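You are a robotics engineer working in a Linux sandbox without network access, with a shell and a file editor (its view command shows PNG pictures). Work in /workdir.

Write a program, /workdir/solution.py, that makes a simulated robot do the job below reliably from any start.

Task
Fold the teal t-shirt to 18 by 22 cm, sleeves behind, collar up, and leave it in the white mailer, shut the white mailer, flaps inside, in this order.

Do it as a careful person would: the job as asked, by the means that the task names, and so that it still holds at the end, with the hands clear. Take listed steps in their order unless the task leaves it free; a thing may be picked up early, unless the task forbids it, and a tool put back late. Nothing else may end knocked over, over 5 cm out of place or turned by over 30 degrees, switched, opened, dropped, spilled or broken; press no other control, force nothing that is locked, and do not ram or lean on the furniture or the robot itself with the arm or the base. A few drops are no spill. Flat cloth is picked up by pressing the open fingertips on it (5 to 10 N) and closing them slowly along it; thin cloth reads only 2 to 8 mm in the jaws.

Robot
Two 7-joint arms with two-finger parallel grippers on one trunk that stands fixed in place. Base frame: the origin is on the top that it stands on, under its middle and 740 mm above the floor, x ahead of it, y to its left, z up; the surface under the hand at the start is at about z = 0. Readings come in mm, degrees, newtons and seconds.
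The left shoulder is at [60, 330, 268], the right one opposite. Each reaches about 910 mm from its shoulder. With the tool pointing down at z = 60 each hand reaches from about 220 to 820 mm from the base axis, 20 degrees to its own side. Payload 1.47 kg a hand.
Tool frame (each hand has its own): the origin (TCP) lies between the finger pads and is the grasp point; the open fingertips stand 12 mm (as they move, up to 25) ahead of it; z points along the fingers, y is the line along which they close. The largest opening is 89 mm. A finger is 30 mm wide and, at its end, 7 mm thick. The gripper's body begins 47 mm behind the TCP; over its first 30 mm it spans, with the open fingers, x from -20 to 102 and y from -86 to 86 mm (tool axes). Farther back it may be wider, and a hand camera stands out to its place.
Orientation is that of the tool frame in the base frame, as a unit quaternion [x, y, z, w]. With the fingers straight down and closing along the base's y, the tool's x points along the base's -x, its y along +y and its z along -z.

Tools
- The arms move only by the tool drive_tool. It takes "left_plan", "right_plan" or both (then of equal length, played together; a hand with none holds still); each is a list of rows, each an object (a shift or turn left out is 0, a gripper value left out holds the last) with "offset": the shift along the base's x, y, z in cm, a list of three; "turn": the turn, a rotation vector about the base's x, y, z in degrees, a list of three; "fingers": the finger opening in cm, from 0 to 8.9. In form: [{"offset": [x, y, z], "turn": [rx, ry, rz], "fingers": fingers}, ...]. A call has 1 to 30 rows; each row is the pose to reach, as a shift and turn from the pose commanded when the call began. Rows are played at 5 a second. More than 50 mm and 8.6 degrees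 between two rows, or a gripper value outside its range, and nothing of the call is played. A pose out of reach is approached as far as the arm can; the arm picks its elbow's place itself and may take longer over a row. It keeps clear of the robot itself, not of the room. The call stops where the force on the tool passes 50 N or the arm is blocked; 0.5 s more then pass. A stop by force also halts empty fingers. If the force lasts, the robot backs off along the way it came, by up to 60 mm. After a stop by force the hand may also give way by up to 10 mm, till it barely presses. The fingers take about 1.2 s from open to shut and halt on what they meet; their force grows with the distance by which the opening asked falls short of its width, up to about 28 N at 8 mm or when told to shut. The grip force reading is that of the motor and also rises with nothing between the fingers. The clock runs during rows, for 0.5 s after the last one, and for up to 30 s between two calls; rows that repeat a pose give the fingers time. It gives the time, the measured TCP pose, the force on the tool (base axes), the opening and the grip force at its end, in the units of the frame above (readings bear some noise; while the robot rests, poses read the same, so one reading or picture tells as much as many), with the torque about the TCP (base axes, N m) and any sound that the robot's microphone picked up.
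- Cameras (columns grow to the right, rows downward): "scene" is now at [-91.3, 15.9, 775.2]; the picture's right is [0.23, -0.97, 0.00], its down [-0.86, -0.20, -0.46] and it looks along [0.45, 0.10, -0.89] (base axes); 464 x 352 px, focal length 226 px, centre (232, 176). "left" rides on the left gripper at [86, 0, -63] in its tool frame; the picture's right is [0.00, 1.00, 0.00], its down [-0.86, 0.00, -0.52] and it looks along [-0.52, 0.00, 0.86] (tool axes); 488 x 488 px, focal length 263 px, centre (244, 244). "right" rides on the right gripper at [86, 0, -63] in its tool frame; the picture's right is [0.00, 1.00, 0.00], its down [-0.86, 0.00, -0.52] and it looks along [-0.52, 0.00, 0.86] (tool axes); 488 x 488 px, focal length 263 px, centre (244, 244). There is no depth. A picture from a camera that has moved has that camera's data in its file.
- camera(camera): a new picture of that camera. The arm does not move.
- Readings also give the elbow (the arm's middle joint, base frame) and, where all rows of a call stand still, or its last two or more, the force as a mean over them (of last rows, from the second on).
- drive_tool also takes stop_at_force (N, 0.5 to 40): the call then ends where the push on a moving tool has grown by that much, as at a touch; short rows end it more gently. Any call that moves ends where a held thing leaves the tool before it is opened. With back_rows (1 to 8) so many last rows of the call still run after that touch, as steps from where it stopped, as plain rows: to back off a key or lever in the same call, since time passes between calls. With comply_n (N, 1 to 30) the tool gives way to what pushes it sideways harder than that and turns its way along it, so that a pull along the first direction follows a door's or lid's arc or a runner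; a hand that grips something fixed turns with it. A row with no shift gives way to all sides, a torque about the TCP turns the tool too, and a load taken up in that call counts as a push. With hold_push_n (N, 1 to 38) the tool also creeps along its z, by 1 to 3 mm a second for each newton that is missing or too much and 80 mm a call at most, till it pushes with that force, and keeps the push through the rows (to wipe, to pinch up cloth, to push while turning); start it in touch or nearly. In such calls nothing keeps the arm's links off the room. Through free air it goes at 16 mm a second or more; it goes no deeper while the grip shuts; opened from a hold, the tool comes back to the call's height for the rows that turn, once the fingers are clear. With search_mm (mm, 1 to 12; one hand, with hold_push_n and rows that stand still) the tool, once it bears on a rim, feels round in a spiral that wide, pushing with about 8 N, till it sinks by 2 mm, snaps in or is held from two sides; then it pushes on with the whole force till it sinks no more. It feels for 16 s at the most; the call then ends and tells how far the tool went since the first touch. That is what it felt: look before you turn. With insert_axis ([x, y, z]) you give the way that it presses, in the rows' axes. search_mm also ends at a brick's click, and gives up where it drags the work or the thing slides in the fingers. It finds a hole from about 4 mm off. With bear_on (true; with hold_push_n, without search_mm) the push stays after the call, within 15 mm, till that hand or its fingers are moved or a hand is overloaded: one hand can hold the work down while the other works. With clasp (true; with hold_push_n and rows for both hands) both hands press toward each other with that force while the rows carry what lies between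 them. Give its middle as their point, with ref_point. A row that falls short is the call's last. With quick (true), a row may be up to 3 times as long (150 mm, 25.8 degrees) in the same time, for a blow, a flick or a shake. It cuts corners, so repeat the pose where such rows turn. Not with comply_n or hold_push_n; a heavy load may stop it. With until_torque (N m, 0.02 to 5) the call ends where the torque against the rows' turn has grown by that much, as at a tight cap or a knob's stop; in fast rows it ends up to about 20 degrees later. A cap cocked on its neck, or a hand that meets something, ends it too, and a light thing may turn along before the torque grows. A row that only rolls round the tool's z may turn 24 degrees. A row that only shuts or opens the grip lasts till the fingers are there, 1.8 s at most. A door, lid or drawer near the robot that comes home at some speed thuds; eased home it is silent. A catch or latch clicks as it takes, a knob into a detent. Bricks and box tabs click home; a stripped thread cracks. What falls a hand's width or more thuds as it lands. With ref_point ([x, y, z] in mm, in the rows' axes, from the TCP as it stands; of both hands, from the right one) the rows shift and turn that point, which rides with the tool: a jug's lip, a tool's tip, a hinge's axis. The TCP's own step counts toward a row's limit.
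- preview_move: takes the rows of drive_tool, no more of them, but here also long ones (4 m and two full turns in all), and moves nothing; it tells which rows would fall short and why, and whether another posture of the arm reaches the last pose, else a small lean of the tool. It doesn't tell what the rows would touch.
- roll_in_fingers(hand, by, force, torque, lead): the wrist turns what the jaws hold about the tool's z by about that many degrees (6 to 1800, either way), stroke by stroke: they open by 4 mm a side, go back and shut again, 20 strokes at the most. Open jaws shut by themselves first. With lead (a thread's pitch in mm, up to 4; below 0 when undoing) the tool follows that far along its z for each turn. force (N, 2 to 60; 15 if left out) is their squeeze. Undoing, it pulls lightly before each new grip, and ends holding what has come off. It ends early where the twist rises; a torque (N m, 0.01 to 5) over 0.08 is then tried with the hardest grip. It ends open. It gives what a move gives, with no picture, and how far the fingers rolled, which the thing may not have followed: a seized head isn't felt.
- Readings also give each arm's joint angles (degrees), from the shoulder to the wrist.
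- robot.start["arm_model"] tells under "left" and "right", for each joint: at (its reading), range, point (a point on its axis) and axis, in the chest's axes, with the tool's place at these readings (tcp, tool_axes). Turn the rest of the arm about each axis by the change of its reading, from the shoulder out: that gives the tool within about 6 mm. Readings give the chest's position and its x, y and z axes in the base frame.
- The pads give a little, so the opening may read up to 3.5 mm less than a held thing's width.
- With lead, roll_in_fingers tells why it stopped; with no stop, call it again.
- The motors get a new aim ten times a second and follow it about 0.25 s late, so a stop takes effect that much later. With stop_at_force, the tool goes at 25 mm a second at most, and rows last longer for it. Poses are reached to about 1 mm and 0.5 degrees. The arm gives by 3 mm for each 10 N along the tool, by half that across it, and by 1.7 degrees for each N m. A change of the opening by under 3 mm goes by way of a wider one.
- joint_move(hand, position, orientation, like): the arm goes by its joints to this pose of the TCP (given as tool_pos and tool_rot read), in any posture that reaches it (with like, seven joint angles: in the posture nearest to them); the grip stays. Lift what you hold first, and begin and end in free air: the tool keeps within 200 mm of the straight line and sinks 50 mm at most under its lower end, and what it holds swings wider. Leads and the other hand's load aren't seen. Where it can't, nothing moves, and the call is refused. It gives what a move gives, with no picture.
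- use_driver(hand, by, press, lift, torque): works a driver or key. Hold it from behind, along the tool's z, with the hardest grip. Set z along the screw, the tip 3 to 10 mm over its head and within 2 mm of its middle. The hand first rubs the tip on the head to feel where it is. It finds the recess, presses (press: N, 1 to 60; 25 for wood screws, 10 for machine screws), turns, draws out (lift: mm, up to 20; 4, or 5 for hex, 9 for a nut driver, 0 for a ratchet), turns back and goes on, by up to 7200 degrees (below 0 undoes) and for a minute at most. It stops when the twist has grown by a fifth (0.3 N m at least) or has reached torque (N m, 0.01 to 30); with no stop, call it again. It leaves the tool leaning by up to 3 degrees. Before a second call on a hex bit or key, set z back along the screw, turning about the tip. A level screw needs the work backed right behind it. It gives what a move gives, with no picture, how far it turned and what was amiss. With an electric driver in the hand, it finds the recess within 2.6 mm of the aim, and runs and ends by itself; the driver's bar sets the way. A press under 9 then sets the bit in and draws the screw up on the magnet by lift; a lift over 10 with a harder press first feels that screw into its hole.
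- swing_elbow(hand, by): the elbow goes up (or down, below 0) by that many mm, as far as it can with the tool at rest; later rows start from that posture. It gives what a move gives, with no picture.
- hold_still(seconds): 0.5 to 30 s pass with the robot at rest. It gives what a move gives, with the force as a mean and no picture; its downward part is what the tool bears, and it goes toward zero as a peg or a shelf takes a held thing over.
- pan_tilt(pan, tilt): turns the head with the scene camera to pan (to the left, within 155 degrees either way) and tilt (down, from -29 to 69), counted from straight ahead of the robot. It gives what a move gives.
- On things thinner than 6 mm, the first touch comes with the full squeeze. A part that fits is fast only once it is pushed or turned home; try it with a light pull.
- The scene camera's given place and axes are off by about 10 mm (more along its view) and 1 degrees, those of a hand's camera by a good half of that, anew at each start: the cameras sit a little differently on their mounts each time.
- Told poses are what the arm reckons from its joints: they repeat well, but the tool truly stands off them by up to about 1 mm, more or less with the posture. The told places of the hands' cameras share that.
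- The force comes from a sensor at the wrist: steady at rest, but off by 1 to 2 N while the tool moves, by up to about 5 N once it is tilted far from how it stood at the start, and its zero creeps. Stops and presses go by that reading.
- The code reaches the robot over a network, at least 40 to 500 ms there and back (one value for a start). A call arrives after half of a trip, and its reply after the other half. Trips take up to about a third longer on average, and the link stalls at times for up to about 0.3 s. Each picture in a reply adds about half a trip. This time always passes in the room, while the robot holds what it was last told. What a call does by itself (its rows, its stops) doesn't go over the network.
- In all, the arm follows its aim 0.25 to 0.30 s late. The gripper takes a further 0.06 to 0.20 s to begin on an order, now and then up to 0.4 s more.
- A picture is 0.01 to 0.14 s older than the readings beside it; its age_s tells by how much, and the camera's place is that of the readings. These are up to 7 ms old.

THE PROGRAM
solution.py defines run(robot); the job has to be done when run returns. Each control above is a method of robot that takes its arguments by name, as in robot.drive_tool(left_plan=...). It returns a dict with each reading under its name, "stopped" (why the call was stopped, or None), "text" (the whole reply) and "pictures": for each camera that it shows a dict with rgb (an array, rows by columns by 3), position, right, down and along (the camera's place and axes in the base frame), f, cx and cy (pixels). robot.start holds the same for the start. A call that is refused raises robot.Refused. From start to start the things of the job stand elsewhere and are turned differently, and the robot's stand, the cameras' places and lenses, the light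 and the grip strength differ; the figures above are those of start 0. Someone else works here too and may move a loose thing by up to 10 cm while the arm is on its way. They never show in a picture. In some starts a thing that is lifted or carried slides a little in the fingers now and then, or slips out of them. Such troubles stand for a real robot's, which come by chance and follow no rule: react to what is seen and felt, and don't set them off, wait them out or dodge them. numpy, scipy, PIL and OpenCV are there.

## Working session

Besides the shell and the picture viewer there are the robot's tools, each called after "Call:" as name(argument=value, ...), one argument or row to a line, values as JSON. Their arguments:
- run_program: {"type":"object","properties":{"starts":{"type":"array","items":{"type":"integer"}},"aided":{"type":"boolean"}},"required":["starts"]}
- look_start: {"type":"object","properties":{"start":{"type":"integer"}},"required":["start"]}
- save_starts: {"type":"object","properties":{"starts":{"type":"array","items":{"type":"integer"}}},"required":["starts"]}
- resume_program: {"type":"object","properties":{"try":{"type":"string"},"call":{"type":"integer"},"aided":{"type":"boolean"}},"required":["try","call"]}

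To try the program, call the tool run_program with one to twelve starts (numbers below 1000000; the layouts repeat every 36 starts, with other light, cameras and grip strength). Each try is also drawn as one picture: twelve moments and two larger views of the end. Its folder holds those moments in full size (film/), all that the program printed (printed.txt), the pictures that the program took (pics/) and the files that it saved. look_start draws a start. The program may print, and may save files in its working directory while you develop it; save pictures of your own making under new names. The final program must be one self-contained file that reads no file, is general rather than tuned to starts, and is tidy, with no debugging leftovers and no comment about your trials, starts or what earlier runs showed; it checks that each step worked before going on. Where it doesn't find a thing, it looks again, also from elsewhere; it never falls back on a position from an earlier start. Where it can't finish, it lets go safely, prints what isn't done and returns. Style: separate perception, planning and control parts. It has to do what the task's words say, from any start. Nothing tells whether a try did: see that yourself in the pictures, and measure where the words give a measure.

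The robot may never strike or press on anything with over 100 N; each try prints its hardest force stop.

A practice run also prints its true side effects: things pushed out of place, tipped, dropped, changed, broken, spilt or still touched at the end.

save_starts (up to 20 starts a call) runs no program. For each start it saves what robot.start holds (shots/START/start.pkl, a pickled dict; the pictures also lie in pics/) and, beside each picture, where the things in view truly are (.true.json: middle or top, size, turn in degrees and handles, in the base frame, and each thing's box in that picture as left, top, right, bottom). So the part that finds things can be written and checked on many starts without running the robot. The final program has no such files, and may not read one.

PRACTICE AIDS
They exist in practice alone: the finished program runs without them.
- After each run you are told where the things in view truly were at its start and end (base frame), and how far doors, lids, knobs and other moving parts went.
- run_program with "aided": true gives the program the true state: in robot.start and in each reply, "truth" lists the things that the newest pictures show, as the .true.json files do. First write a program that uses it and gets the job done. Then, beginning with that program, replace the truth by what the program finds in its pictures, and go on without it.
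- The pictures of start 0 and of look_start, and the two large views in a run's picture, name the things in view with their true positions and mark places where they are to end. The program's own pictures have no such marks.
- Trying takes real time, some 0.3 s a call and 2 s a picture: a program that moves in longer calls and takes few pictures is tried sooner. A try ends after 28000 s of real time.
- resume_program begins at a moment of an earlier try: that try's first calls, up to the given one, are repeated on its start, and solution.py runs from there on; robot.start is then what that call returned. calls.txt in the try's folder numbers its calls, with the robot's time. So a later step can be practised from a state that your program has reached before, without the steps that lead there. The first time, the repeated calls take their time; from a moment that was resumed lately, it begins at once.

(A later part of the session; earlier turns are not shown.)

Call:
run_program(
  starts=[0,3,4,7],
  aided=true,
)

```text
start 0: the program crashed; ended at 138 s after 57 calls; force stops 0; side effects: return box lid is still touched; return box left dust is still touched; return box flap is still touched; picture: runs/021_start0/film.png
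truly, at the start (base frame, mm): white mailer inside top [284.0, 312.0, 3.0], turned 81.0 degrees; teal t-shirt middle [178.0, -54.0, 26.0], its own corners (two of the hem, then the upper outer ends) [[160.0, -46.0, 1.0], [194.0, -105.0, 1.0], [216.0, -141.0, 5.0], [112.0, 19.0, 1.0]], the middle of its top edge [178.0, -169.0, 1.0], 24% lying open; white mailer middle [288.0, 311.0, 2.0], turned 81.0 degrees; white mailer right lid wing middle [201.0, 482.0, 180.0], turned to -0.0 degrees (shut 90.0, open 0.0); white mailer tuck flap middle [176.0, 330.0, 310.0], turned to 0.0 degrees (shut 90.0, open 0.0); white mailer left lid wing middle [150.0, 178.0, 180.0], turned to -0.0 degrees (shut 90.0, open 0.0); white mailer left wall top middle [265.0, 173.0, 60.0], turned to 89.6 degrees (shut 90.0, open 0.0); white mailer right wall top middle [311.0, 449.0, 60.0], turned to 89.6 degrees (shut 90.0, open 0.0); white mailer left outer wall middle [265.0, 169.0, 31.0], turned to 89.5 degrees (shut 90.0, open 0.0); white mailer right outer wall middle [311.0, 453.0, 31.0], turned to 89.5 degrees (shut 90.0, open 0.0); white mailer right inner wall middle [310.0, 446.0, 31.0], turned to 89.7 degrees (shut 90.0, open 0.0); white mailer lid middle [176.0, 330.0, 172.0], turned to -0.0 degrees (shut 90.0, open 0.0); white mailer front wall middle [400.0, 292.0, 30.0], turned to 90.0 degrees (shut 90.0, open 0.0); pencil tin middle [345.0, 710.0, 8.0], turned 86.0 degrees; cable box middle [265.0, 710.0, 9.0], turned 90.0 degrees; card pack middle [180.0, 710.0, 9.0], turned 93.0 degrees
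truly, at the end (base frame, mm): white mailer inside top [346.0, 339.0, 3.0], turned 92.0 degrees; teal t-shirt middle [178.0, -54.0, 26.0], its own corners (two of the hem, then the upper outer ends) [[160.0, -46.0, 1.0], [194.0, -105.0, 1.0], [216.0, -141.0, 5.0], [112.0, 19.0, 1.0]], the middle of its top edge [178.0, -169.0, 1.0], 24% lying open; white mailer middle [350.0, 340.0, 2.0], turned 92.0 degrees; white mailer left lid wing middle [267.0, 183.0, 177.0], turned to -0.6 degrees (shut 90.0, open 0.0); white mailer tuck flap middle [304.0, 338.0, 263.0], turned to 116.4 degrees (shut 90.0, open 0.0); white mailer lid middle [260.0, 337.0, 169.0], turned to 12.0 degrees (shut 90.0, open 0.0); white mailer left wall top middle [354.0, 199.0, 60.0], turned to 89.6 degrees (shut 90.0, open 0.0); white mailer left inner wall middle [354.0, 203.0, 31.0], turned to 89.7 degrees (shut 90.0, open 0.0); white mailer left outer wall middle [354.0, 196.0, 31.0], turned to 89.5 degrees (shut 90.0, open 0.0); white mailer right lid wing middle [279.0, 466.0, 173.0], turned to 99.2 degrees (shut 90.0, open 0.0); white mailer back wall middle [236.0, 336.0, 31.0], turned to 90.4 degrees (shut 90.0, open 0.0); white mailer front wall middle [464.0, 343.0, 30.0], turned to 89.3 degrees (shut 90.0, open 0.0); white mailer right wall top middle [345.0, 480.0, 60.0], turned to 89.6 degrees (shut 90.0, open 0.0); white mailer right inner wall middle [345.0, 476.0, 31.0], turned to 89.7 degrees (shut 90.0, open 0.0); white mailer right outer wall middle [345.0, 483.0, 31.0], turned to 89.5 degrees (shut 90.0, open 0.0)
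truly, parts that move: white mailer right lid wing turns from 90 (shut) to 0 (open) degrees: -0 at the start, -0.3 to 172 on the way, 99.2 at the end; white mailer tuck flap turns from 90 (shut) to 0 (open) degrees: 0 at the start, 0 to 116.5 on the way, 116.4 at the end; white mailer left lid wing turns from 90 (shut) to 0 (open) degrees: -0 at the start, -1.1 to 0.8 on the way, -0.6 at the end; white mailer left wall top turns from 90 (shut) to 0 (open) degrees: 89.6 at the start, 89.6 to 89.6 on the way, 89.6 at the end; white mailer right wall top turns from 90 (shut) to 0 (open) degrees: 89.6 at the start, 89.6 to 89.6 on the way, 89.6 at the end; white mailer left outer wall turns from 90 (shut) to 0 (open) degrees: 89.5 at the start, 89.5 to 89.5 on the way, 89.5 at the end; white mailer right outer wall turns from 90 (shut) to 0 (open) degrees: 89.5 at the start, 89.5 to 89.5 on the way, 89.5 at the end; white mailer right inner wall turns from 90 (shut) to 0 (open) degrees: 89.7 at the start, 89.7 to 89.7 on the way, 89.7 at the end
Traceback (most recent call last):
  File "solution.py", line 1450, in run
    job.shut()
    ~~~~~~~~^^
  File "solution.py", line 1358, in shut
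    self.bend_flat(tuck)
    ~~~~~~~~~~~~~~^^^^^^
  File "solution.py", line 1447, in g
    f(*a); arms.look(cam)
    ~^^^^
  File "solution.py", line 1296, in bend_flat
    arms.move(left=[(*flap.flat, 0), SHUT])
    ~~~~~~~~~^^^^^^^^^^^^^^^^^^^^^^^^^^^^^^
  File "solution.py", line 1403, in _move
    try: return move(self, *a, **k)
                ~~~~^^^^^^^^^^^^^^^
  File "solution.py", line 909, in move
    expect(touch, self.reading['stopped'])
    ~~~~~~^^^^^^^^^^^^^^^^^^^^^^^^^^^^^^^^
  File "solution.py", line 27, in expect
    raise Setback(trouble)
<run_path>.Setback: stopped in row 2 (left hand): the held thing left the tool; the commanded pose is now the measured one

start 3: the program ran to its end; ended at 154 s after 73 calls; force stops 0; side effects: none; picture: runs/021_start3/film.png
truly, at the start (base frame, mm): white mailer inside top [361.0, 335.0, 3.0], turned 91.0 degrees; teal t-shirt middle [178.0, -54.0, 26.0], its own corners (two of the hem, then the upper outer ends) [[160.0, -46.0, 1.0], [194.0, -105.0, 1.0], [216.0, -141.0, 5.0], [112.0, 19.0, 1.0]], the middle of its top edge [178.0, -169.0, 1.0], 24% lying open; white mailer middle [365.0, 335.0, 2.0], turned 91.0 degrees; white mailer right lid wing middle [249.0, 488.0, 180.0], turned to -0.0 degrees (shut 90.0, open 0.0); white mailer tuck flap middle [249.0, 334.0, 310.0], turned to -0.0 degrees (shut 90.0, open 0.0); white mailer right wall top middle [364.0, 475.0, 60.0], turned to 89.6 degrees (shut 90.0, open 0.0); white mailer lid middle [250.0, 334.0, 172.0], turned to -0.4 degrees (shut 90.0, open 0.0); white mailer right outer wall middle [364.0, 478.0, 31.0], turned to 89.5 degrees (shut 90.0, open 0.0); white mailer front wall middle [479.0, 336.0, 30.0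], turned to 90.0 degrees (shut 90.0, open 0.0); white mailer back wall middle [251.0, 334.0, 31.0], turned to 90.0 degrees (shut 90.0, open 0.0); pencil tin middle [345.0, 710.0, 8.0], turned 86.0 degrees; white mailer left lid wing middle [252.0, 180.0, 180.0], turned to -0.0 degrees (shut 90.0, open 0.0); cable box middle [265.0, 710.0, 9.0], turned 90.0 degrees; white mailer left wall top middle [366.0, 195.0, 60.0], turned to 89.6 degrees (shut 90.0, open 0.0); white mailer left inner wall middle [366.0, 199.0, 31.0], turned to 89.7 degrees (shut 90.0, open 0.0); white mailer left outer wall middle [366.0, 191.0, 31.0], turned to 89.5 degrees (shut 90.0, open 0.0)
truly, at the end (base frame, mm): teal t-shirt middle [178.0, -54.0, 26.0], its own corners (two of the hem, then the upper outer ends) [[160.0, -46.0, 1.0], [194.0, -105.0, 1.0], [216.0, -141.0, 5.0], [112.0, 19.0, 1.0]], the middle of its top edge [178.0, -169.0, 1.0], 24% lying open; white mailer left wall top middle [359.0, 191.0, 60.0], turned to 90.4 degrees (shut 90.0, open 0.0); white mailer left outer wall middle [359.0, 187.0, 31.0], turned to 89.6 degrees (shut 90.0, open 0.0); white mailer left lid wing middle [366.0, 198.0, 34.0], turned to 88.2 degrees (shut 90.0, open 0.0); white mailer left inner wall middle [359.0, 194.0, 31.0], turned to 89.6 degrees (shut 90.0, open 0.0); white mailer lid middle [355.0, 331.0, 57.0], turned to 90.4 degrees (shut 90.0, open 0.0); white mailer tuck flap middle [460.0, 334.0, 29.0], turned to 103.3 degrees (shut 90.0, open 0.0); white mailer front wall middle [469.0, 334.0, 30.0], turned to 89.6 degrees (shut 90.0, open 0.0); white mailer back wall middle [242.0, 328.0, 31.0], turned to 91.1 degrees (shut 90.0, open 0.0); white mailer right wall top middle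 [351.0, 471.0, 60.0], turned to 89.6 degrees (shut 90.0, open 0.0); white mailer right lid wing middle [359.0, 460.0, 34.0], turned to 96.4 degrees (shut 90.0, open 0.0); white mailer right inner wall middle [352.0, 467.0, 31.0], turned to 89.7 degrees (shut 90.0, open 0.0); white mailer right outer wall middle [351.0, 474.0, 31.0], turned to 89.5 degrees (shut 90.0, open 0.0)
truly, parts that move: white mailer right lid wing turns from 90 (shut) to 0 (open) degrees: -0 at the start, -0.4 to 172 on the way, 96.4 at the end; white mailer tuck flap turns from 90 (shut) to 0 (open) degrees: -0 at the start, -0 to 172 on the way, 103.3 at the end; white mailer right wall top turns from 90 (shut) to 0 (open) degrees: 89.6 at the start, 89.6 to 89.6 on the way, 89.6 at the end; white mailer lid turns from 90 (shut) to 0 (open) degrees: -0.4 at the start, -0.7 to 90.4 on the way, 90.4 at the end; white mailer right outer wall turns from 90 (shut) to 0 (open) degrees: 89.5 at the start, 89.5 to 89.5 on the way, 89.5 at the end; white mailer front wall turns from 90 (shut) to 0 (open) degrees: 90 at the start, 89.6 to 90 on the way, 89.6 at the end; white mailer back wall turns from 90 (shut) to 0 (open) degrees: 90 at the start, 89.9 to 91.1 on the way, 91.1 at the end; white mailer left lid wing turns from 90 (shut) to 0 (open) degrees: -0 at the start, -0.9 to 94.7 on the way, 88.2 at the end

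start 4: the program crashed; ended at 121 s after 52 calls; force stops 0; side effects: return box lid is still touched; return box left dust is still touched; return box flap is still touched; picture: runs/021_start4/film.png
truly, at the start (base frame, mm): white mailer inside top [341.0, 452.0, 3.0], turned 82.0 degrees; teal t-shirt middle [178.0, -54.0, 26.0], its own corners (two of the hem, then the upper outer ends) [[160.0, -46.0, 1.0], [194.0, -105.0, 1.0], [216.0, -141.0, 5.0], [112.0, 19.0, 1.0]], the middle of its top edge [178.0, -169.0, 1.0], 24% lying open; white mailer middle [345.0, 451.0, 2.0], turned 82.0 degrees; white mailer tuck flap middle [232.0, 467.0, 310.0], turned to 0.0 degrees (shut 90.0, open 0.0); white mailer lid middle [232.0, 467.0, 172.0], turned to -0.0 degrees (shut 90.0, open 0.0); white mailer right lid wing middle [254.0, 619.0, 180.0], turned to -0.0 degrees (shut 90.0, open 0.0); white mailer left lid wing middle [211.0, 314.0, 180.0], turned to -0.0 degrees (shut 90.0, open 0.0); white mailer right wall top middle [365.0, 590.0, 60.0], turned to 89.6 degrees (shut 90.0, open 0.0); white mailer front wall middle [458.0, 435.0, 30.0], turned to 90.0 degrees (shut 90.0, open 0.0); white mailer left wall top middle [325.0, 312.0, 60.0], turned to 89.6 degrees (shut 90.0, open 0.0); white mailer right inner wall middle [364.0, 586.0, 31.0], turned to 89.7 degrees (shut 90.0, open 0.0); white mailer right outer wall middle [365.0, 593.0, 31.0], turned to 89.5 degrees (shut 90.0, open 0.0); white mailer back wall middle [232.0, 467.0, 31.0], turned to 90.0 degrees (shut 90.0, open 0.0); white mailer left inner wall middle [326.0, 316.0, 31.0], turned to 89.7 degrees (shut 90.0, open 0.0); white mailer left outer wall middle [325.0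, 309.0, 31.0], turned to 89.5 degrees (shut 90.0, open 0.0); pencil tin middle [345.0, 710.0, 8.0], turned 86.0 degrees
truly, at the end (base frame, mm): white mailer inside top [347.0, 333.0, 3.0], turned 91.0 degrees; teal t-shirt middle [178.0, -54.0, 26.0], its own corners (two of the hem, then the upper outer ends) [[160.0, -46.0, 1.0], [194.0, -105.0, 1.0], [216.0, -141.0, 5.0], [112.0, 19.0, 1.0]], the middle of its top edge [178.0, -169.0, 1.0], 24% lying open; white mailer middle [351.0, 333.0, 2.0], turned 91.0 degrees; white mailer left lid wing middle [269.0, 178.0, 176.0], turned to -1.0 degrees (shut 90.0, open 0.0); white mailer tuck flap middle [315.0, 333.0, 267.0], turned to 101.3 degrees (shut 90.0, open 0.0); white mailer lid middle [265.0, 332.0, 169.0], turned to 12.8 degrees (shut 90.0, open 0.0); white mailer left wall top middle [353.0, 193.0, 60.0], turned to 89.6 degrees (shut 90.0, open 0.0); white mailer left inner wall middle [353.0, 197.0, 31.0], turned to 89.7 degrees (shut 90.0, open 0.0); white mailer left outer wall middle [353.0, 190.0, 31.0], turned to 89.5 degrees (shut 90.0, open 0.0); white mailer right lid wing middle [286.0, 461.0, 171.0], turned to 98.7 degrees (shut 90.0, open 0.0); white mailer back wall middle [237.0, 331.0, 31.0], turned to 91.1 degrees (shut 90.0, open 0.0); white mailer front wall middle [465.0, 335.0, 30.0], turned to 89.5 degrees (shut 90.0, open 0.0); white mailer right wall top middle [348.0, 474.0, 60.0], turned to 89.6 degrees (shut 90.0, open 0.0); white mailer right inner wall middle [348.0, 470.0, 31.0], turned to 89.7 degrees (shut 90.0, open 0.0); white mailer right outer wall middle [348.0, 477.0, 31.0], turned to 89.5 degrees (shut 90.0, open 0.0)
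truly, parts that move: white mailer tuck flap turns from 90 (shut) to 0 (open) degrees: 0 at the start, 0 to 116.5 on the way, 101.3 at the end; white mailer lid turns from 90 (shut) to 0 (open) degrees: -0 at the start, -0.2 to 12.8 on the way, 12.8 at the end; white mailer right lid wing turns from 90 (shut) to 0 (open) degrees: -0 at the start, -0.2 to 172 on the way, 98.7 at the end; white mailer left lid wing turns from 90 (shut) to 0 (open) degrees: -0 at the start, -1 to 0.9 on the way, -1 at the end; white mailer right wall top turns from 90 (shut) to 0 (open) degrees: 89.6 at the start, 89.6 to 89.6 on the way, 89.6 at the end; white mailer front wall turns from 90 (shut) to 0 (open) degrees: 90 at the start, 89.5 to 90 on the way, 89.5 at the end; white mailer left wall top turns from 90 (shut) to 0 (open) degrees: 89.6 at the start, 89.6 to 89.6 on the way, 89.6 at the end; white mailer right inner wall turns from 90 (shut) to 0 (open) degrees: 89.7 at the start, 89.7 to 89.7 on the way, 89.7 at the end
Traceback (most recent call last):
  File "solution.py", line 1450, in run
    job.shut()
    ~~~~~~~~^^
  File "solution.py", line 1358, in shut
    self.bend_flat(tuck)
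    ~~~~~~~~~~~~~~^^^^^^
  File "solution.py", line 1447, in g
    f(*a); arms.look(cam)
    ~^^^^
  File "solution.py", line 1296, in bend_flat
    arms.move(left=[(*flap.flat, 0), SHUT])
    ~~~~~~~~~^^^^^^^^^^^^^^^^^^^^^^^^^^^^^^
  File "solution.py", line 1403, in _move
    try: return move(self, *a, **k)
                ~~~~^^^^^^^^^^^^^^^
  File "solution.py", line 909, in move
    expect(touch, self.reading['stopped'])
    ~~~~~~^^^^^^^^^^^^^^^^^^^^^^^^^^^^^^^^
  File "solution.py", line 27, in expect
    raise Setback(trouble)
<run_path>.Setback: stopped in row 2 (left hand): the held thing left the tool; the commanded pose is now the measured one

start 7: the program crashed; ended at 136 s after 52 calls; force stops 0; side effects: return box lid is still touched; return box left dust is still touched; return box flap is still touched; picture: runs/021_start7/film.png
truly, at the start (base frame, mm): white mailer inside top [316.0, 330.0, 3.0], turned 90.0 degrees; teal t-shirt middle [178.0, -104.0, 26.0], its own corners (two of the hem, then the upper outer ends) [[160.0, -96.0, 1.0], [194.0, -155.0, 1.0], [216.0, -191.0, 5.0], [112.0, -31.0, 1.0]], the middle of its top edge [178.0, -219.0, 1.0], 24% lying open; white mailer middle [320.0, 330.0, 2.0], turned 90.0 degrees; white mailer tuck flap middle [206.0, 330.0, 310.0], turned to 0.0 degrees (shut 90.0, open 0.0); white mailer lid middle [206.0, 330.0, 172.0], turned to -0.0 degrees (shut 90.0, open 0.0); white mailer right lid wing middle [206.0, 484.0, 180.0], turned to -0.0 degrees (shut 90.0, open 0.0); white mailer right wall top middle [320.0, 470.0, 60.0], turned to 89.6 degrees (shut 90.0, open 0.0); white mailer left wall top middle [320.0, 190.0, 60.0], turned to 89.6 degrees (shut 90.0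, open 0.0); white mailer right inner wall middle [320.0, 466.0, 31.0], turned to 89.7 degrees (shut 90.0, open 0.0); white mailer front wall middle [434.0, 330.0, 30.0], turned to 90.0 degrees (shut 90.0, open 0.0); white mailer right outer wall middle [320.0, 473.0, 31.0], turned to 89.5 degrees (shut 90.0, open 0.0); white mailer left outer wall middle [320.0, 186.0, 31.0], turned to 89.5 degrees (shut 90.0, open 0.0); white mailer left lid wing middle [206.0, 176.0, 180.0], turned to -0.0 degrees (shut 90.0, open 0.0); white mailer left inner wall middle [320.0, 194.0, 31.0], turned to 89.7 degrees (shut 90.0, open 0.0); white mailer back wall middle [206.0, 330.0, 31.0], turned to 90.0 degrees (shut 90.0, open 0.0); pencil tin middle [345.0, 660.0, 8.0], turned 86.0 degrees
truly, at the end (base frame, mm): white mailer inside top [341.0, 328.0, 3.0], turned 92.0 degrees; teal t-shirt middle [178.0, -104.0, 26.0], its own corners (two of the hem, then the upper outer ends) [[160.0, -96.0, 1.0], [194.0, -155.0, 1.0], [216.0, -191.0, 5.0], [112.0, -31.0, 1.0]], the middle of its top edge [178.0, -219.0, 1.0], 24% lying open; white mailer middle [345.0, 328.0, 2.0], turned 92.0 degrees; white mailer left lid wing middle [266.0, 171.0, 177.0], turned to -0.6 degrees (shut 90.0, open 0.0); white mailer tuck flap middle [309.0, 327.0, 270.0], turned to 93.6 degrees (shut 90.0, open 0.0); white mailer lid middle [258.0, 325.0, 169.0], turned to 12.6 degrees (shut 90.0, open 0.0); white mailer left wall top middle [350.0, 188.0, 60.0], turned to 89.6 degrees (shut 90.0, open 0.0); white mailer left inner wall middle [350.0, 192.0, 31.0], turned to 89.7 degrees (shut 90.0, open 0.0); white mailer left outer wall middle [350.0, 185.0, 31.0], turned to 89.5 degrees (shut 90.0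, open 0.0); white mailer back wall middle [231.0, 324.0, 31.0], turned to 91.1 degrees (shut 90.0, open 0.0); white mailer right lid wing middle [276.0, 454.0, 171.0], turned to 99.8 degrees (shut 90.0, open 0.0); white mailer front wall middle [459.0, 332.0, 30.0], turned to 89.4 degrees (shut 90.0, open 0.0); white mailer right wall top middle [339.0, 468.0, 60.0], turned to 89.6 degrees (shut 90.0, open 0.0); white mailer right inner wall middle [339.0, 464.0, 31.0], turned to 89.7 degrees (shut 90.0, open 0.0); white mailer right outer wall middle [339.0, 471.0, 31.0], turned to 89.5 degrees (shut 90.0, open 0.0)
truly, parts that move: white mailer tuck flap turns from 90 (shut) to 0 (open) degrees: 0 at the start, 0 to 116.4 on the way, 93.6 at the end; white mailer lid turns from 90 (shut) to 0 (open) degrees: -0 at the start, -0.4 to 12.9 on the way, 12.6 at the end; white mailer right lid wing turns from 90 (shut) to 0 (open) degrees: -0 at the start, -0.1 to 172 on the way, 99.8 at the end; white mailer right wall top turns from 90 (shut) to 0 (open) degrees: 89.6 at the start, 89.6 to 89.6 on the way, 89.6 at the end; white mailer left wall top turns from 90 (shut) to 0 (open) degrees: 89.6 at the start, 89.6 to 89.6 on the way, 89.6 at the end; white mailer right inner wall turns from 90 (shut) to 0 (open) degrees: 89.7 at the start, 89.7 to 89.7 on the way, 89.7 at the end; white mailer front wall turns from 90 (shut) to 0 (open) degrees: 90 at the start, 89.4 to 90 on the way, 89.4 at the end; white mailer right outer wall turns from 90 (shut) to 0 (open) degrees: 89.5 at the start, 89.5 to 89.5 on the way, 89.5 at the end
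Traceback (most recent call last):
  File "solution.py", line 1450, in run
    job.shut()
    ~~~~~~~~^^
  File "solution.py", line 1358, in shut
    self.bend_flat(tuck)
    ~~~~~~~~~~~~~~^^^^^^
  File "solution.py", line 1447, in g
    f(*a); arms.look(cam)
    ~^^^^
  File "solution.py", line 1296, in bend_flat
    arms.move(left=[(*flap.flat, 0), SHUT])
    ~~~~~~~~~^^^^^^^^^^^^^^^^^^^^^^^^^^^^^^
  File "solution.py", line 1403, in _move
    try: return move(self, *a, **k)
                ~~~~^^^^^^^^^^^^^^^
  File "solution.py", line 909, in move
    expect(touch, self.reading['stopped'])
    ~~~~~~^^^^^^^^^^^^^^^^^^^^^^^^^^^^^^^^
  File "solution.py", line 27, in expect
    raise Setback(trouble)
<run_path>.Setback: stopped in row 1 (left hand): the held thing left the tool; the commanded pose is now the measured one
```

```bash
cd /workdir && ls && ls runs | tail -20 && cat src/1_geometry.py src/2_perception.py
```

```text
__pycache__
dev
pics
runs
shots
solution.py
src
start0
015_start0
015_start1
015_start3
015_start5
016_start0
017_start0
018_start0
019_start0
020_start0
020_start1
020_start13
020_start2
020_start20
020_start3
020_start4
020_start7
021_start0
021_start3
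021_start4
021_start7
"""Fold the teal t-shirt, leave it in the white mailer and shut the mailer.

Lengths are in mm and angles in degrees, in the robot's base frame.
The parts of this file: geometry, perception, planning, control, the job.
"""
from contextlib import suppress

import cv2
import numpy as np
from scipy import ndimage as ndi
from scipy.optimize import least_squares
from scipy.spatial.transform import Rotation as Rot

FOLDED = np.array([180., 220.])


class Setback(Exception):
    """A step did not work out."""


class MissedGrip(Setback):
    """The fingers shut on nothing, so the step can simply be tried again."""


def expect(condition, trouble):
    if not condition:
        raise Setback(trouble)


# ======================================================================== geometry

AHEAD, ACROSS, UP = np.eye(3)


def norm(v):
    return np.linalg.norm(v, axis=-1)


def unit(v):
    v = np.asarray(v, float)
    return v / max(norm(v), 1e-9)


def heading(v):
    return np.degrees(np.arctan2(v[1], v[0]))


def direction(angle):
    return np.array([np.cos(np.radians(angle)), np.sin(np.radians(angle))])


def wrap(angle):
    return (angle + 180) % 360 - 180


def turn2(points, angle):
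    c, s = direction(angle)
    return np.stack([c * points[..., 0] - s * points[..., 1], s * points[..., 0] + c * points[..., 1]], -1)


def spin(axis, angle):
    return Rot.from_rotvec(unit(axis) * np.radians(angle))


def frame(z, x):
    z = unit(z)
    x = unit(x - z * (x @ z))
    return Rot.from_matrix(np.c_[x, np.cross(z, x), z])


def along_outline(polygon, n):
    closed = np.vstack([polygon, polygon[:1]])
    s = np.r_[0, np.cumsum(norm(np.diff(closed, axis=0)))]
    t = np.linspace(0, s[-1], n, endpoint=False)
    return np.c_[np.interp(t, s, closed[:, 0]), np.interp(t, s, closed[:, 1])]


# Half of the flat shirt's outline: u across from its middle line, v down from the collar's tips.
HALF = np.array([[0, 15], [30, 11], [50, 0], [133, 44], [245, 120], [194, 203], [157, 188], [157, 425]], float)
PATTERN = np.vstack([HALF, HALF[:0:-1] * [-1, 1]])
MIDDLE = np.array([0., 205.])
HEM_CORNER = HALF[-1]


class Lie:
    """The shirt's pattern laid on the table and folded along a line; it lies where normal . p > offset."""

    def __init__(self, x, y, angle, fold_angle=0, fold_offset=-1e4):
        self.centre, self.angle = np.stack([x, y], -1), angle
        self.normal, self.offset = direction(fold_angle), fold_offset

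    def depth(self, p):
        return p @ self.normal - self.offset

    def mirror(self, p):
        return p - 2 * self.depth(p)[..., None] * self.normal

    def spread(self, q):
        """Where a point of the pattern would lie without the fold."""
        return turn2(np.asarray(q, float) - MIDDLE, self.angle) + self.centre

    def place(self, q):
        p = self.spread(q)
        return p - 2 * np.minimum(self.depth(p), 0)[..., None] * self.normal

    def on_pattern(self, p):
        return turn2(p - self.centre, -self.angle) + MIDDLE


class Mailer:
    """The mailer's place: X runs from the hinge to the front wall, Y along the hinge, both from its middle."""
    FRONT, SIDE, RIM, HEIGHT = 114., 144.5, 10., 60.
    LID, WING = 224., 132.

    def __init__(self, x, y, turn):
        self.centre, self.turn = np.array([x, y], float), turn
        self.X, self.Y = np.r_[direction(turn), 0], np.r_[direction(turn + 90), 0]

    def point(self, X, Y, Z):
        X, Y, Z = (np.asarray(v, float)[..., None] for v in (X, Y, Z))
        return np.r_[self.centre, 0] + X * self.X + Y * self.Y + Z * UP

    def local(self, p):
        return turn2(p - self.centre, -self.turn)

    def distance(self, other):
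        """About how far its corners are from those of the other."""
        return np.hypot(norm(self.centre - other.centre), 3 * (self.turn - other.turn))

    def lid_axes(self, angle):
        """The way along the lid and its inner normal, with the lid lowered from upright by the angle."""
        c, s = direction(angle)
        return s * self.X + c * UP, c * self.X - s * UP

    def lid_angle(self, p):
        """The angle by which the lid is lowered when it passes through p."""
        from_hinge = p - self.point(-self.FRONT, 0, self.HEIGHT)
        return heading([from_hinge @ UP, from_hinge @ self.X])

    def on_lid(self, angle, along, Y, inward=0.):
        way, inner = self.lid_axes(angle)
        return self.point(-self.FRONT, Y, self.HEIGHT) + along * way + inward * inner


# ======================================================================== perception

CELL = 2.0
ORIGIN = np.array([-40., -520.])
GRID = np.stack(np.meshgrid(np.arange(310), np.arange(540), indexing='ij'), -1) * CELL + ORIGIN


def resample(pic, points, image):
    """The values of an image at those pixels of the picture that show the points."""
    d = points - pic['position']
    scale = pic['f'] / np.maximum(d @ pic['along'], 1.0)
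    u, v = pic['cx'] - 0.5 + scale * (d @ pic['right']), pic['cy'] - 0.5 + scale * (d @ pic['down'])
    return cv2.remap(image.astype(np.float32), u.astype(np.float32), v.astype(np.float32), cv2.INTER_LINEAR)


def at_height(points, z):
    return np.concatenate([points, np.full((*points.shape[:-1], 1), float(z))], -1)


def blurred(image, sigma):
    return cv2.GaussianBlur(image.astype(np.float32), (0, 0), sigma)


def teal(rgb):
    r, g, b = np.moveaxis(blurred(rgb, 0.8) + 3, -1, 0)
    return ((g - r) / (g + r) > 0.17) & (b / g > 0.7) & (b / g < 1.3)


def largest(mask):
    labels, n = ndi.label(mask)
    return labels == 1 + np.argmax(ndi.sum(mask, labels, range(1, n + 1))) if n else mask


def table_edges(pic):
    """How far the bare table top is seen to reach, ahead and to the left."""
    x, y = np.meshgrid(np.arange(150., 700, 3), np.arange(-400., 720, 3), indexing='ij')
    rgb = resample(pic, np.dstack([x, y, 0 * x]), blurred(pic['rgb'], 1))
    tint = np.diff(np.log(rgb + 8)) * [1.6, 0.8]
    sample = (x < 450) & (abs(y + 100) < 260) & (rgb.min(-1) > 35) & ~teal(rgb)
    expect(sample.any(), 'the table top is not in view')
    bare = ndi.binary_opening(norm(tint - np.median(tint[sample], 0)) < 0.12, iterations=2)
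    expect(bare.any(), 'the table top is not in view')
    ahead = np.percentile((x * bare).max(0)[bare.any(0)], 80)
    return ahead, np.percentile((y * (bare & (x < ahead))).max(1)[bare.any(1)], 85)


class Field:
    """Signed distance (negative inside) to the edge of a mask on a grid."""

    def __init__(self, mask, origin):
        inside, outside = ndi.distance_transform_edt(mask), ndi.distance_transform_edt(~mask)
        self.values, self.origin = CELL * np.where(mask, 0.5 - inside, outside - 0.5), origin

    def __call__(self, points, order=1):
        cells = np.moveaxis((np.asarray(points, float) - self.origin) / CELL, -1, 0)
        values = ndi.map_coordinates(self.values, cells.reshape(2, -1), order=order, mode='nearest')
        return values.reshape(cells.shape[1:])


def pattern_field():
    origin = np.array([-400., -150.])
    mask = np.zeros((400, 380), np.uint8)
    cv2.fillPoly(mask, [np.round((PATTERN - origin)[:, ::-1] / CELL * 16).astype(np.int32)], 1, shift=4)
    return Field(mask > 0, origin)


PATTERN_FIELD = pattern_field()
PATTERN_EDGE = along_outline(PATTERN, 90)


class Cloth:
    """What a picture shows of the shirt, as a map of the table top."""

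    def __init__(self, pic, height=4):
        plain = largest(resample(pic, at_height(GRID, height), teal(pic['rgb'])) > 0.5)
        self.pic, self.mask = pic, ndi.binary_fill_holes(plain)
        self.points = GRID[self.mask]
        self.area = len(self.points) * CELL ** 2
        self.shows_print = self.area - plain.sum() * CELL ** 2 > 1200
        self.found = self.area > 4000
        self.field = Field(self.mask, ORIGIN)

    def outline(self):
        contours = cv2.findContours(self.mask.astype(np.uint8), cv2.RETR_EXTERNAL, cv2.CHAIN_APPROX_NONE)[0]
        return max(contours, key=len)[:, 0, ::-1] * CELL + ORIGIN

    def near(self, p, radius):
        return self.points[norm(self.points - p) < radius]

    def side_edge(self, lie, v, side):
        """How far the cloth reaches from the pattern's middle line to one side, at v."""
        q = lie.on_pattern(self.points)
        row = side * q[abs(q[:, 1] - v) < 12, 0]
        expect(len(row), 'the shirt does not lie as it should')
        return np.percentile(row, 99.5)

    def end_edge(self, lie, u):
        """How far the cloth reaches from the collar toward the hem, at u."""
        q = lie.on_pattern(self.points)
        column = q[abs(q[:, 0] - u) < 20, 1]
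        expect(len(column), 'the shirt does not lie as it should')
        return np.percentile(column, 99.5)


def shows_print(pic):
    """Whether the shirt turns its printed front to the camera."""
    plain = largest(teal(pic['rgb']))
    return (ndi.binary_fill_holes(plain) & ~plain).sum() > 0.006 * plain.sum()


def straight_edges(outline):
    """(normal heading, offset) of the longest sides of the outline's hull."""
    hull = cv2.approxPolyDP(cv2.convexHull(outline.astype(np.float32)), 12, True)[:, 0]
    edges = []
    for a, b in zip(hull, np.roll(hull, -1, 0)):
        normal = turn2(unit(b - a), 90)
        normal = normal if (outline.mean(0) - a) @ normal > 0 else -normal
        edges.append((norm(b - a), heading(normal), a @ normal))
    return [edge[1:] for edge in sorted(edges, reverse=True)[:4]]


def stitched_edges(cloth, outline):
    """The middles of those long, straight stretches of the outline that have the hem's seam beside them."""
    shade = np.log(cloth.pic['rgb'][..., 1:].sum(-1, dtype=np.float32) + 5)
    corners = cv2.approxPolyDP(outline.astype(np.float32), 12, True)[:, 0]
    index = [np.argmin(norm(outline - corner)) for corner in corners]
    middles = []
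    for i, j in zip(index, np.roll(index, -1)):
        if norm(outline[i] - outline[j]) < 170:
            continue
        edge = ndi.gaussian_filter1d(np.roll(outline, -i, 0)[:(j - i) % len(outline)], 6, axis=0, mode='nearest')
        edge = edge[len(edge) // 8:-len(edge) // 8]
        inward = turn2(unit(edge[-1] - edge[0]), 90)
        inward *= -np.sign(cloth.field(edge + 6 * inward).mean())
        band = edge[:, None] + np.arange(4., 28)[:, None] * inward
        profile = resample(cloth.pic, at_height(band, 4), shade).mean(0)
        if (np.minimum(profile[:-10], profile[10:]) - profile[5:-5]).max() > 0.05:
            middles.append(edge.mean(0))
    return middles


def misfit(lie, cloth, edge, order=1):
    """Distances of the seen edge from the folded pattern's edge, and of the pattern's edge out of the cloth."""
    layers = np.minimum(*(PATTERN_FIELD(lie.on_pattern(p), order) for p in (edge, lie.mirror(edge))))
    outside = np.maximum(cloth.field(lie.place(PATTERN_EDGE), order), 0)
    return np.concatenate([np.maximum(layers, -lie.depth(edge)), outside], -1)


def fit_lie(cloth):
    """The once-folded pattern that explains the cloth's outline, or None if it is too crumpled for that."""
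    def penalty(distances, scale):
        return np.log1p((distances / scale) ** 2).mean(-1)

    outline, centre = cloth.outline(), cloth.points.mean(0)
    edge, seams = along_outline(outline, 110), stitched_edges(cloth, outline)
    best, lowest = None, 0.75
    for fold in straight_edges(outline):
        normal = direction(fold[0])
        depths = np.arange(fold[1] - centre @ normal, 16, 15.)
        side, inward, angle = (g.reshape(-1, 1) for g in np.meshgrid(range(-75, 76, 15), depths, range(0, 360, 6)))
        xy = centre + side * turn2(normal, 90) + inward * normal
        costs = penalty(misfit(Lie(xy[:, :1], xy[:, 1:], angle, *fold), cloth, edge[::2], 0), 16)
        for _ in range(3):
            i = np.argmin(costs)
            costs[abs(wrap(angle - angle[i]))[:, 0] < 20] = np.inf
            fit = least_squares(lambda v: misfit(Lie(*v), cloth, edge), [*xy[i], *angle[i], *fold],
                                loss='cauchy', f_scale=8, x_scale=[4, 4, 1, 1, 4], max_nfev=25)
            lie = Lie(*fit.x)
            hem_agrees = any(norm(lie.place(HEM_CORNER * [0, 1]) - seam) < 70 for seam in seams)
            cost = penalty(fit.fun, 8) + (0.3 if seams and not hem_agrees else 0)
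            if cost < lowest:
                best, lowest = lie, cost
    return best


def missing_area(lie, cloth, table_end):
    """How much of the flat shirt's body, as far as it would lie on the table, is not covered with cloth."""
    q = np.stack(np.meshgrid(np.arange(-165., 166, 4), np.arange(0., 375, 4)), -1).reshape(-1, 2)
    p = lie.spread(q[PATTERN_FIELD(q) < -10])
    return 16 * (cloth.field(p[p[:, 0] < table_end - 5]) > 0).sum()


def refit(lie, cloth, table_end, u_limit=160):
    """The pattern shifted and turned onto the edges of the body that are still unfolded, those below u_limit."""
    edge = along_outline(PATTERN, 300)
    u, v = edge.T
    edge = edge[(v < 370) & (u > -160) & (u < u_limit) & (lie.spread(edge)[:, 0] < table_end)]
    fit = least_squares(lambda x: cloth.field(Lie(*x).spread(edge)), [*lie.centre, lie.angle],
                        loss='cauchy', f_scale=8, x_scale=[4, 4, 1])
    return Lie(*fit.x)


STRIP_ROWS = np.arange(100., 361, 20)


def centred_on_strip(lie, cloth):
    """The pattern's frame moved to the middle line of the folded strip."""
    middles = [(cloth.side_edge(lie, v, 1) - cloth.side_edge(lie, v, -1)) / 2 for v in STRIP_ROWS]
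    slope, offset = np.polyfit(STRIP_ROWS, middles, 1)
    return Lie(*lie.spread([offset + slope * MIDDLE[1], MIDDLE[1]]), lie.angle - np.degrees(np.arctan(slope)))


class Stack:
    """The rectangle round the folded shirt; its length is the side nearest to the given heading."""

    def __init__(self, cloth, near):
        expect(cloth.found, 'the shirt is not in view')
        self.cloth = cloth
        angle = cv2.minAreaRect(cloth.points.astype(np.float32))[2]
        self.heading = near + wrap(4 * (angle - near)) / 4
        q = turn2(cloth.points, -self.heading)
        low, high = np.percentile(q, [0.2, 99.8], axis=0)
        self.size = (high - low)[::-1]
        self.centre = turn2((low + high) / 2, self.heading)
        middle = (low[1] + high[1]) / 2
        self.end = turn2(np.array([q[abs(q[:, 1] - middle) < 15, 0].max(), middle]), self.heading)

    def check(self, tolerance):
        expect((abs(self.size / FOLDED - 1) < tolerance).all(), 'the shirt measures %.0f by %.0f mm' % (*self.size,))
        expect(self.cloth.area > (1 - 2 * tolerance) * self.size.prod(), 'the folded shirt is out of square')
        expect(self.cloth.shows_print, 'the folded shirt does not show its front')


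def edge_strength(image, axis, cell):
    slope = norm(np.gradient(image, axis=axis)) / cell
    return slope / (slope + 0.02)


def match_rim(pic, image, guess, reach, cell, height=Mailer.HEIGHT):
    """(score, mailer) for that shift of the guess, within reach, which best puts the rim on edges of the image."""
    X, Y = np.arange(-reach - 130., reach + 131, cell), np.arange(-reach - 160., reach + 161, cell)
    flat = blurred(resample(pic, guess.point(X[:, None], Y, height), image), 0.7)
    front = ndi.uniform_filter1d(edge_strength(flat, 0, cell), int(270 / cell) | 1, axis=1)
    sides = ndi.uniform_filter1d(edge_strength(flat, 1, cell), int(210 / cell) | 1, axis=0)
    dX, dY = np.meshgrid(*[np.arange(-reach, reach + 0.1, cell / 2)] * 2, indexing='ij')

    def line(strength, X0, Y0):
        return ndi.map_coordinates(strength, [(dX + X0 - X[0]) / cell, (dY + Y0 - Y[0]) / cell], order=1)

    score = line(front, Mailer.FRONT - 2, 0)
    for side in (1, -1):
        score += line(sides, 5, side * Mailer.SIDE) + 0.5 * line(sides, 5, side * (Mailer.SIDE - Mailer.RIM))
    i = np.unravel_index(np.argmax(score), score.shape)
    return score[i] / 4, Mailer(*guess.point(dX[i], dY[i], 0)[:2], guess.turn)


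def fit_mailer(pic, guess):
    """The open mailer, sought by its rim round the guess, or None."""
    def best(fits):
        return max(fits, key=lambda fit: fit[0])

    light = np.log(blurred(pic['rgb'], 0.6) + 8)
    image = np.dstack([light.mean(-1), 2 * (light[..., 0] - light[..., 2])])
    _, rough = best(match_rim(pic, image, Mailer(*guess.centre, guess.turn + t), 168, 3)
                    for t in np.arange(-30, 31, 1.5))
    score, mailer = best(match_rim(pic, image, Mailer(*rough.centre, rough.turn + t), 9, 1.5, height)
                         for t in np.arange(-1.5, 1.6, 0.5) for height in range(48, 79, 3))
    return mailer if score > 0.68 else None


def cloth_at_mailer(pic, mailer):
    """The areas of cloth that are seen through the mailer's opening and on or just beyond its walls."""
    X, Y = np.meshgrid(np.arange(-150., 151, CELL), np.arange(-180., 181, CELL), indexing='ij')
    cloth = ndi.binary_opening(resample(pic, mailer.point(X, Y, Mailer.HEIGHT), teal(pic['rgb'])) > 0.5, iterations=2)
    within = (abs(X) < Mailer.FRONT + 4) & (abs(Y) < Mailer.SIDE - 4)
    return (cloth & within).sum() * CELL ** 2, (cloth & ~within).sum() * CELL ** 2


def lid_shift(before, after, mailer):
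    """How far the print on the shut lid seems to have moved between two pictures from one place."""
    points = mailer.point(np.arange(-60., 100)[:, None], np.arange(-70., 110), Mailer.HEIGHT)
    patches = [resample(pic, points, np.log(pic['rgb'].mean(-1) + 8)) for pic in (before, after)]
    first, second = (blurred(patch, 1) - blurred(patch, 6) for patch in patches)
    match = cv2.matchTemplate(second, first[25:-25, 25:-25], cv2.TM_CCOEFF_NORMED)
    return norm(np.array(np.unravel_index(match.argmax(), match.shape)) - 25) if match.max() > 0.5 else np.inf
```

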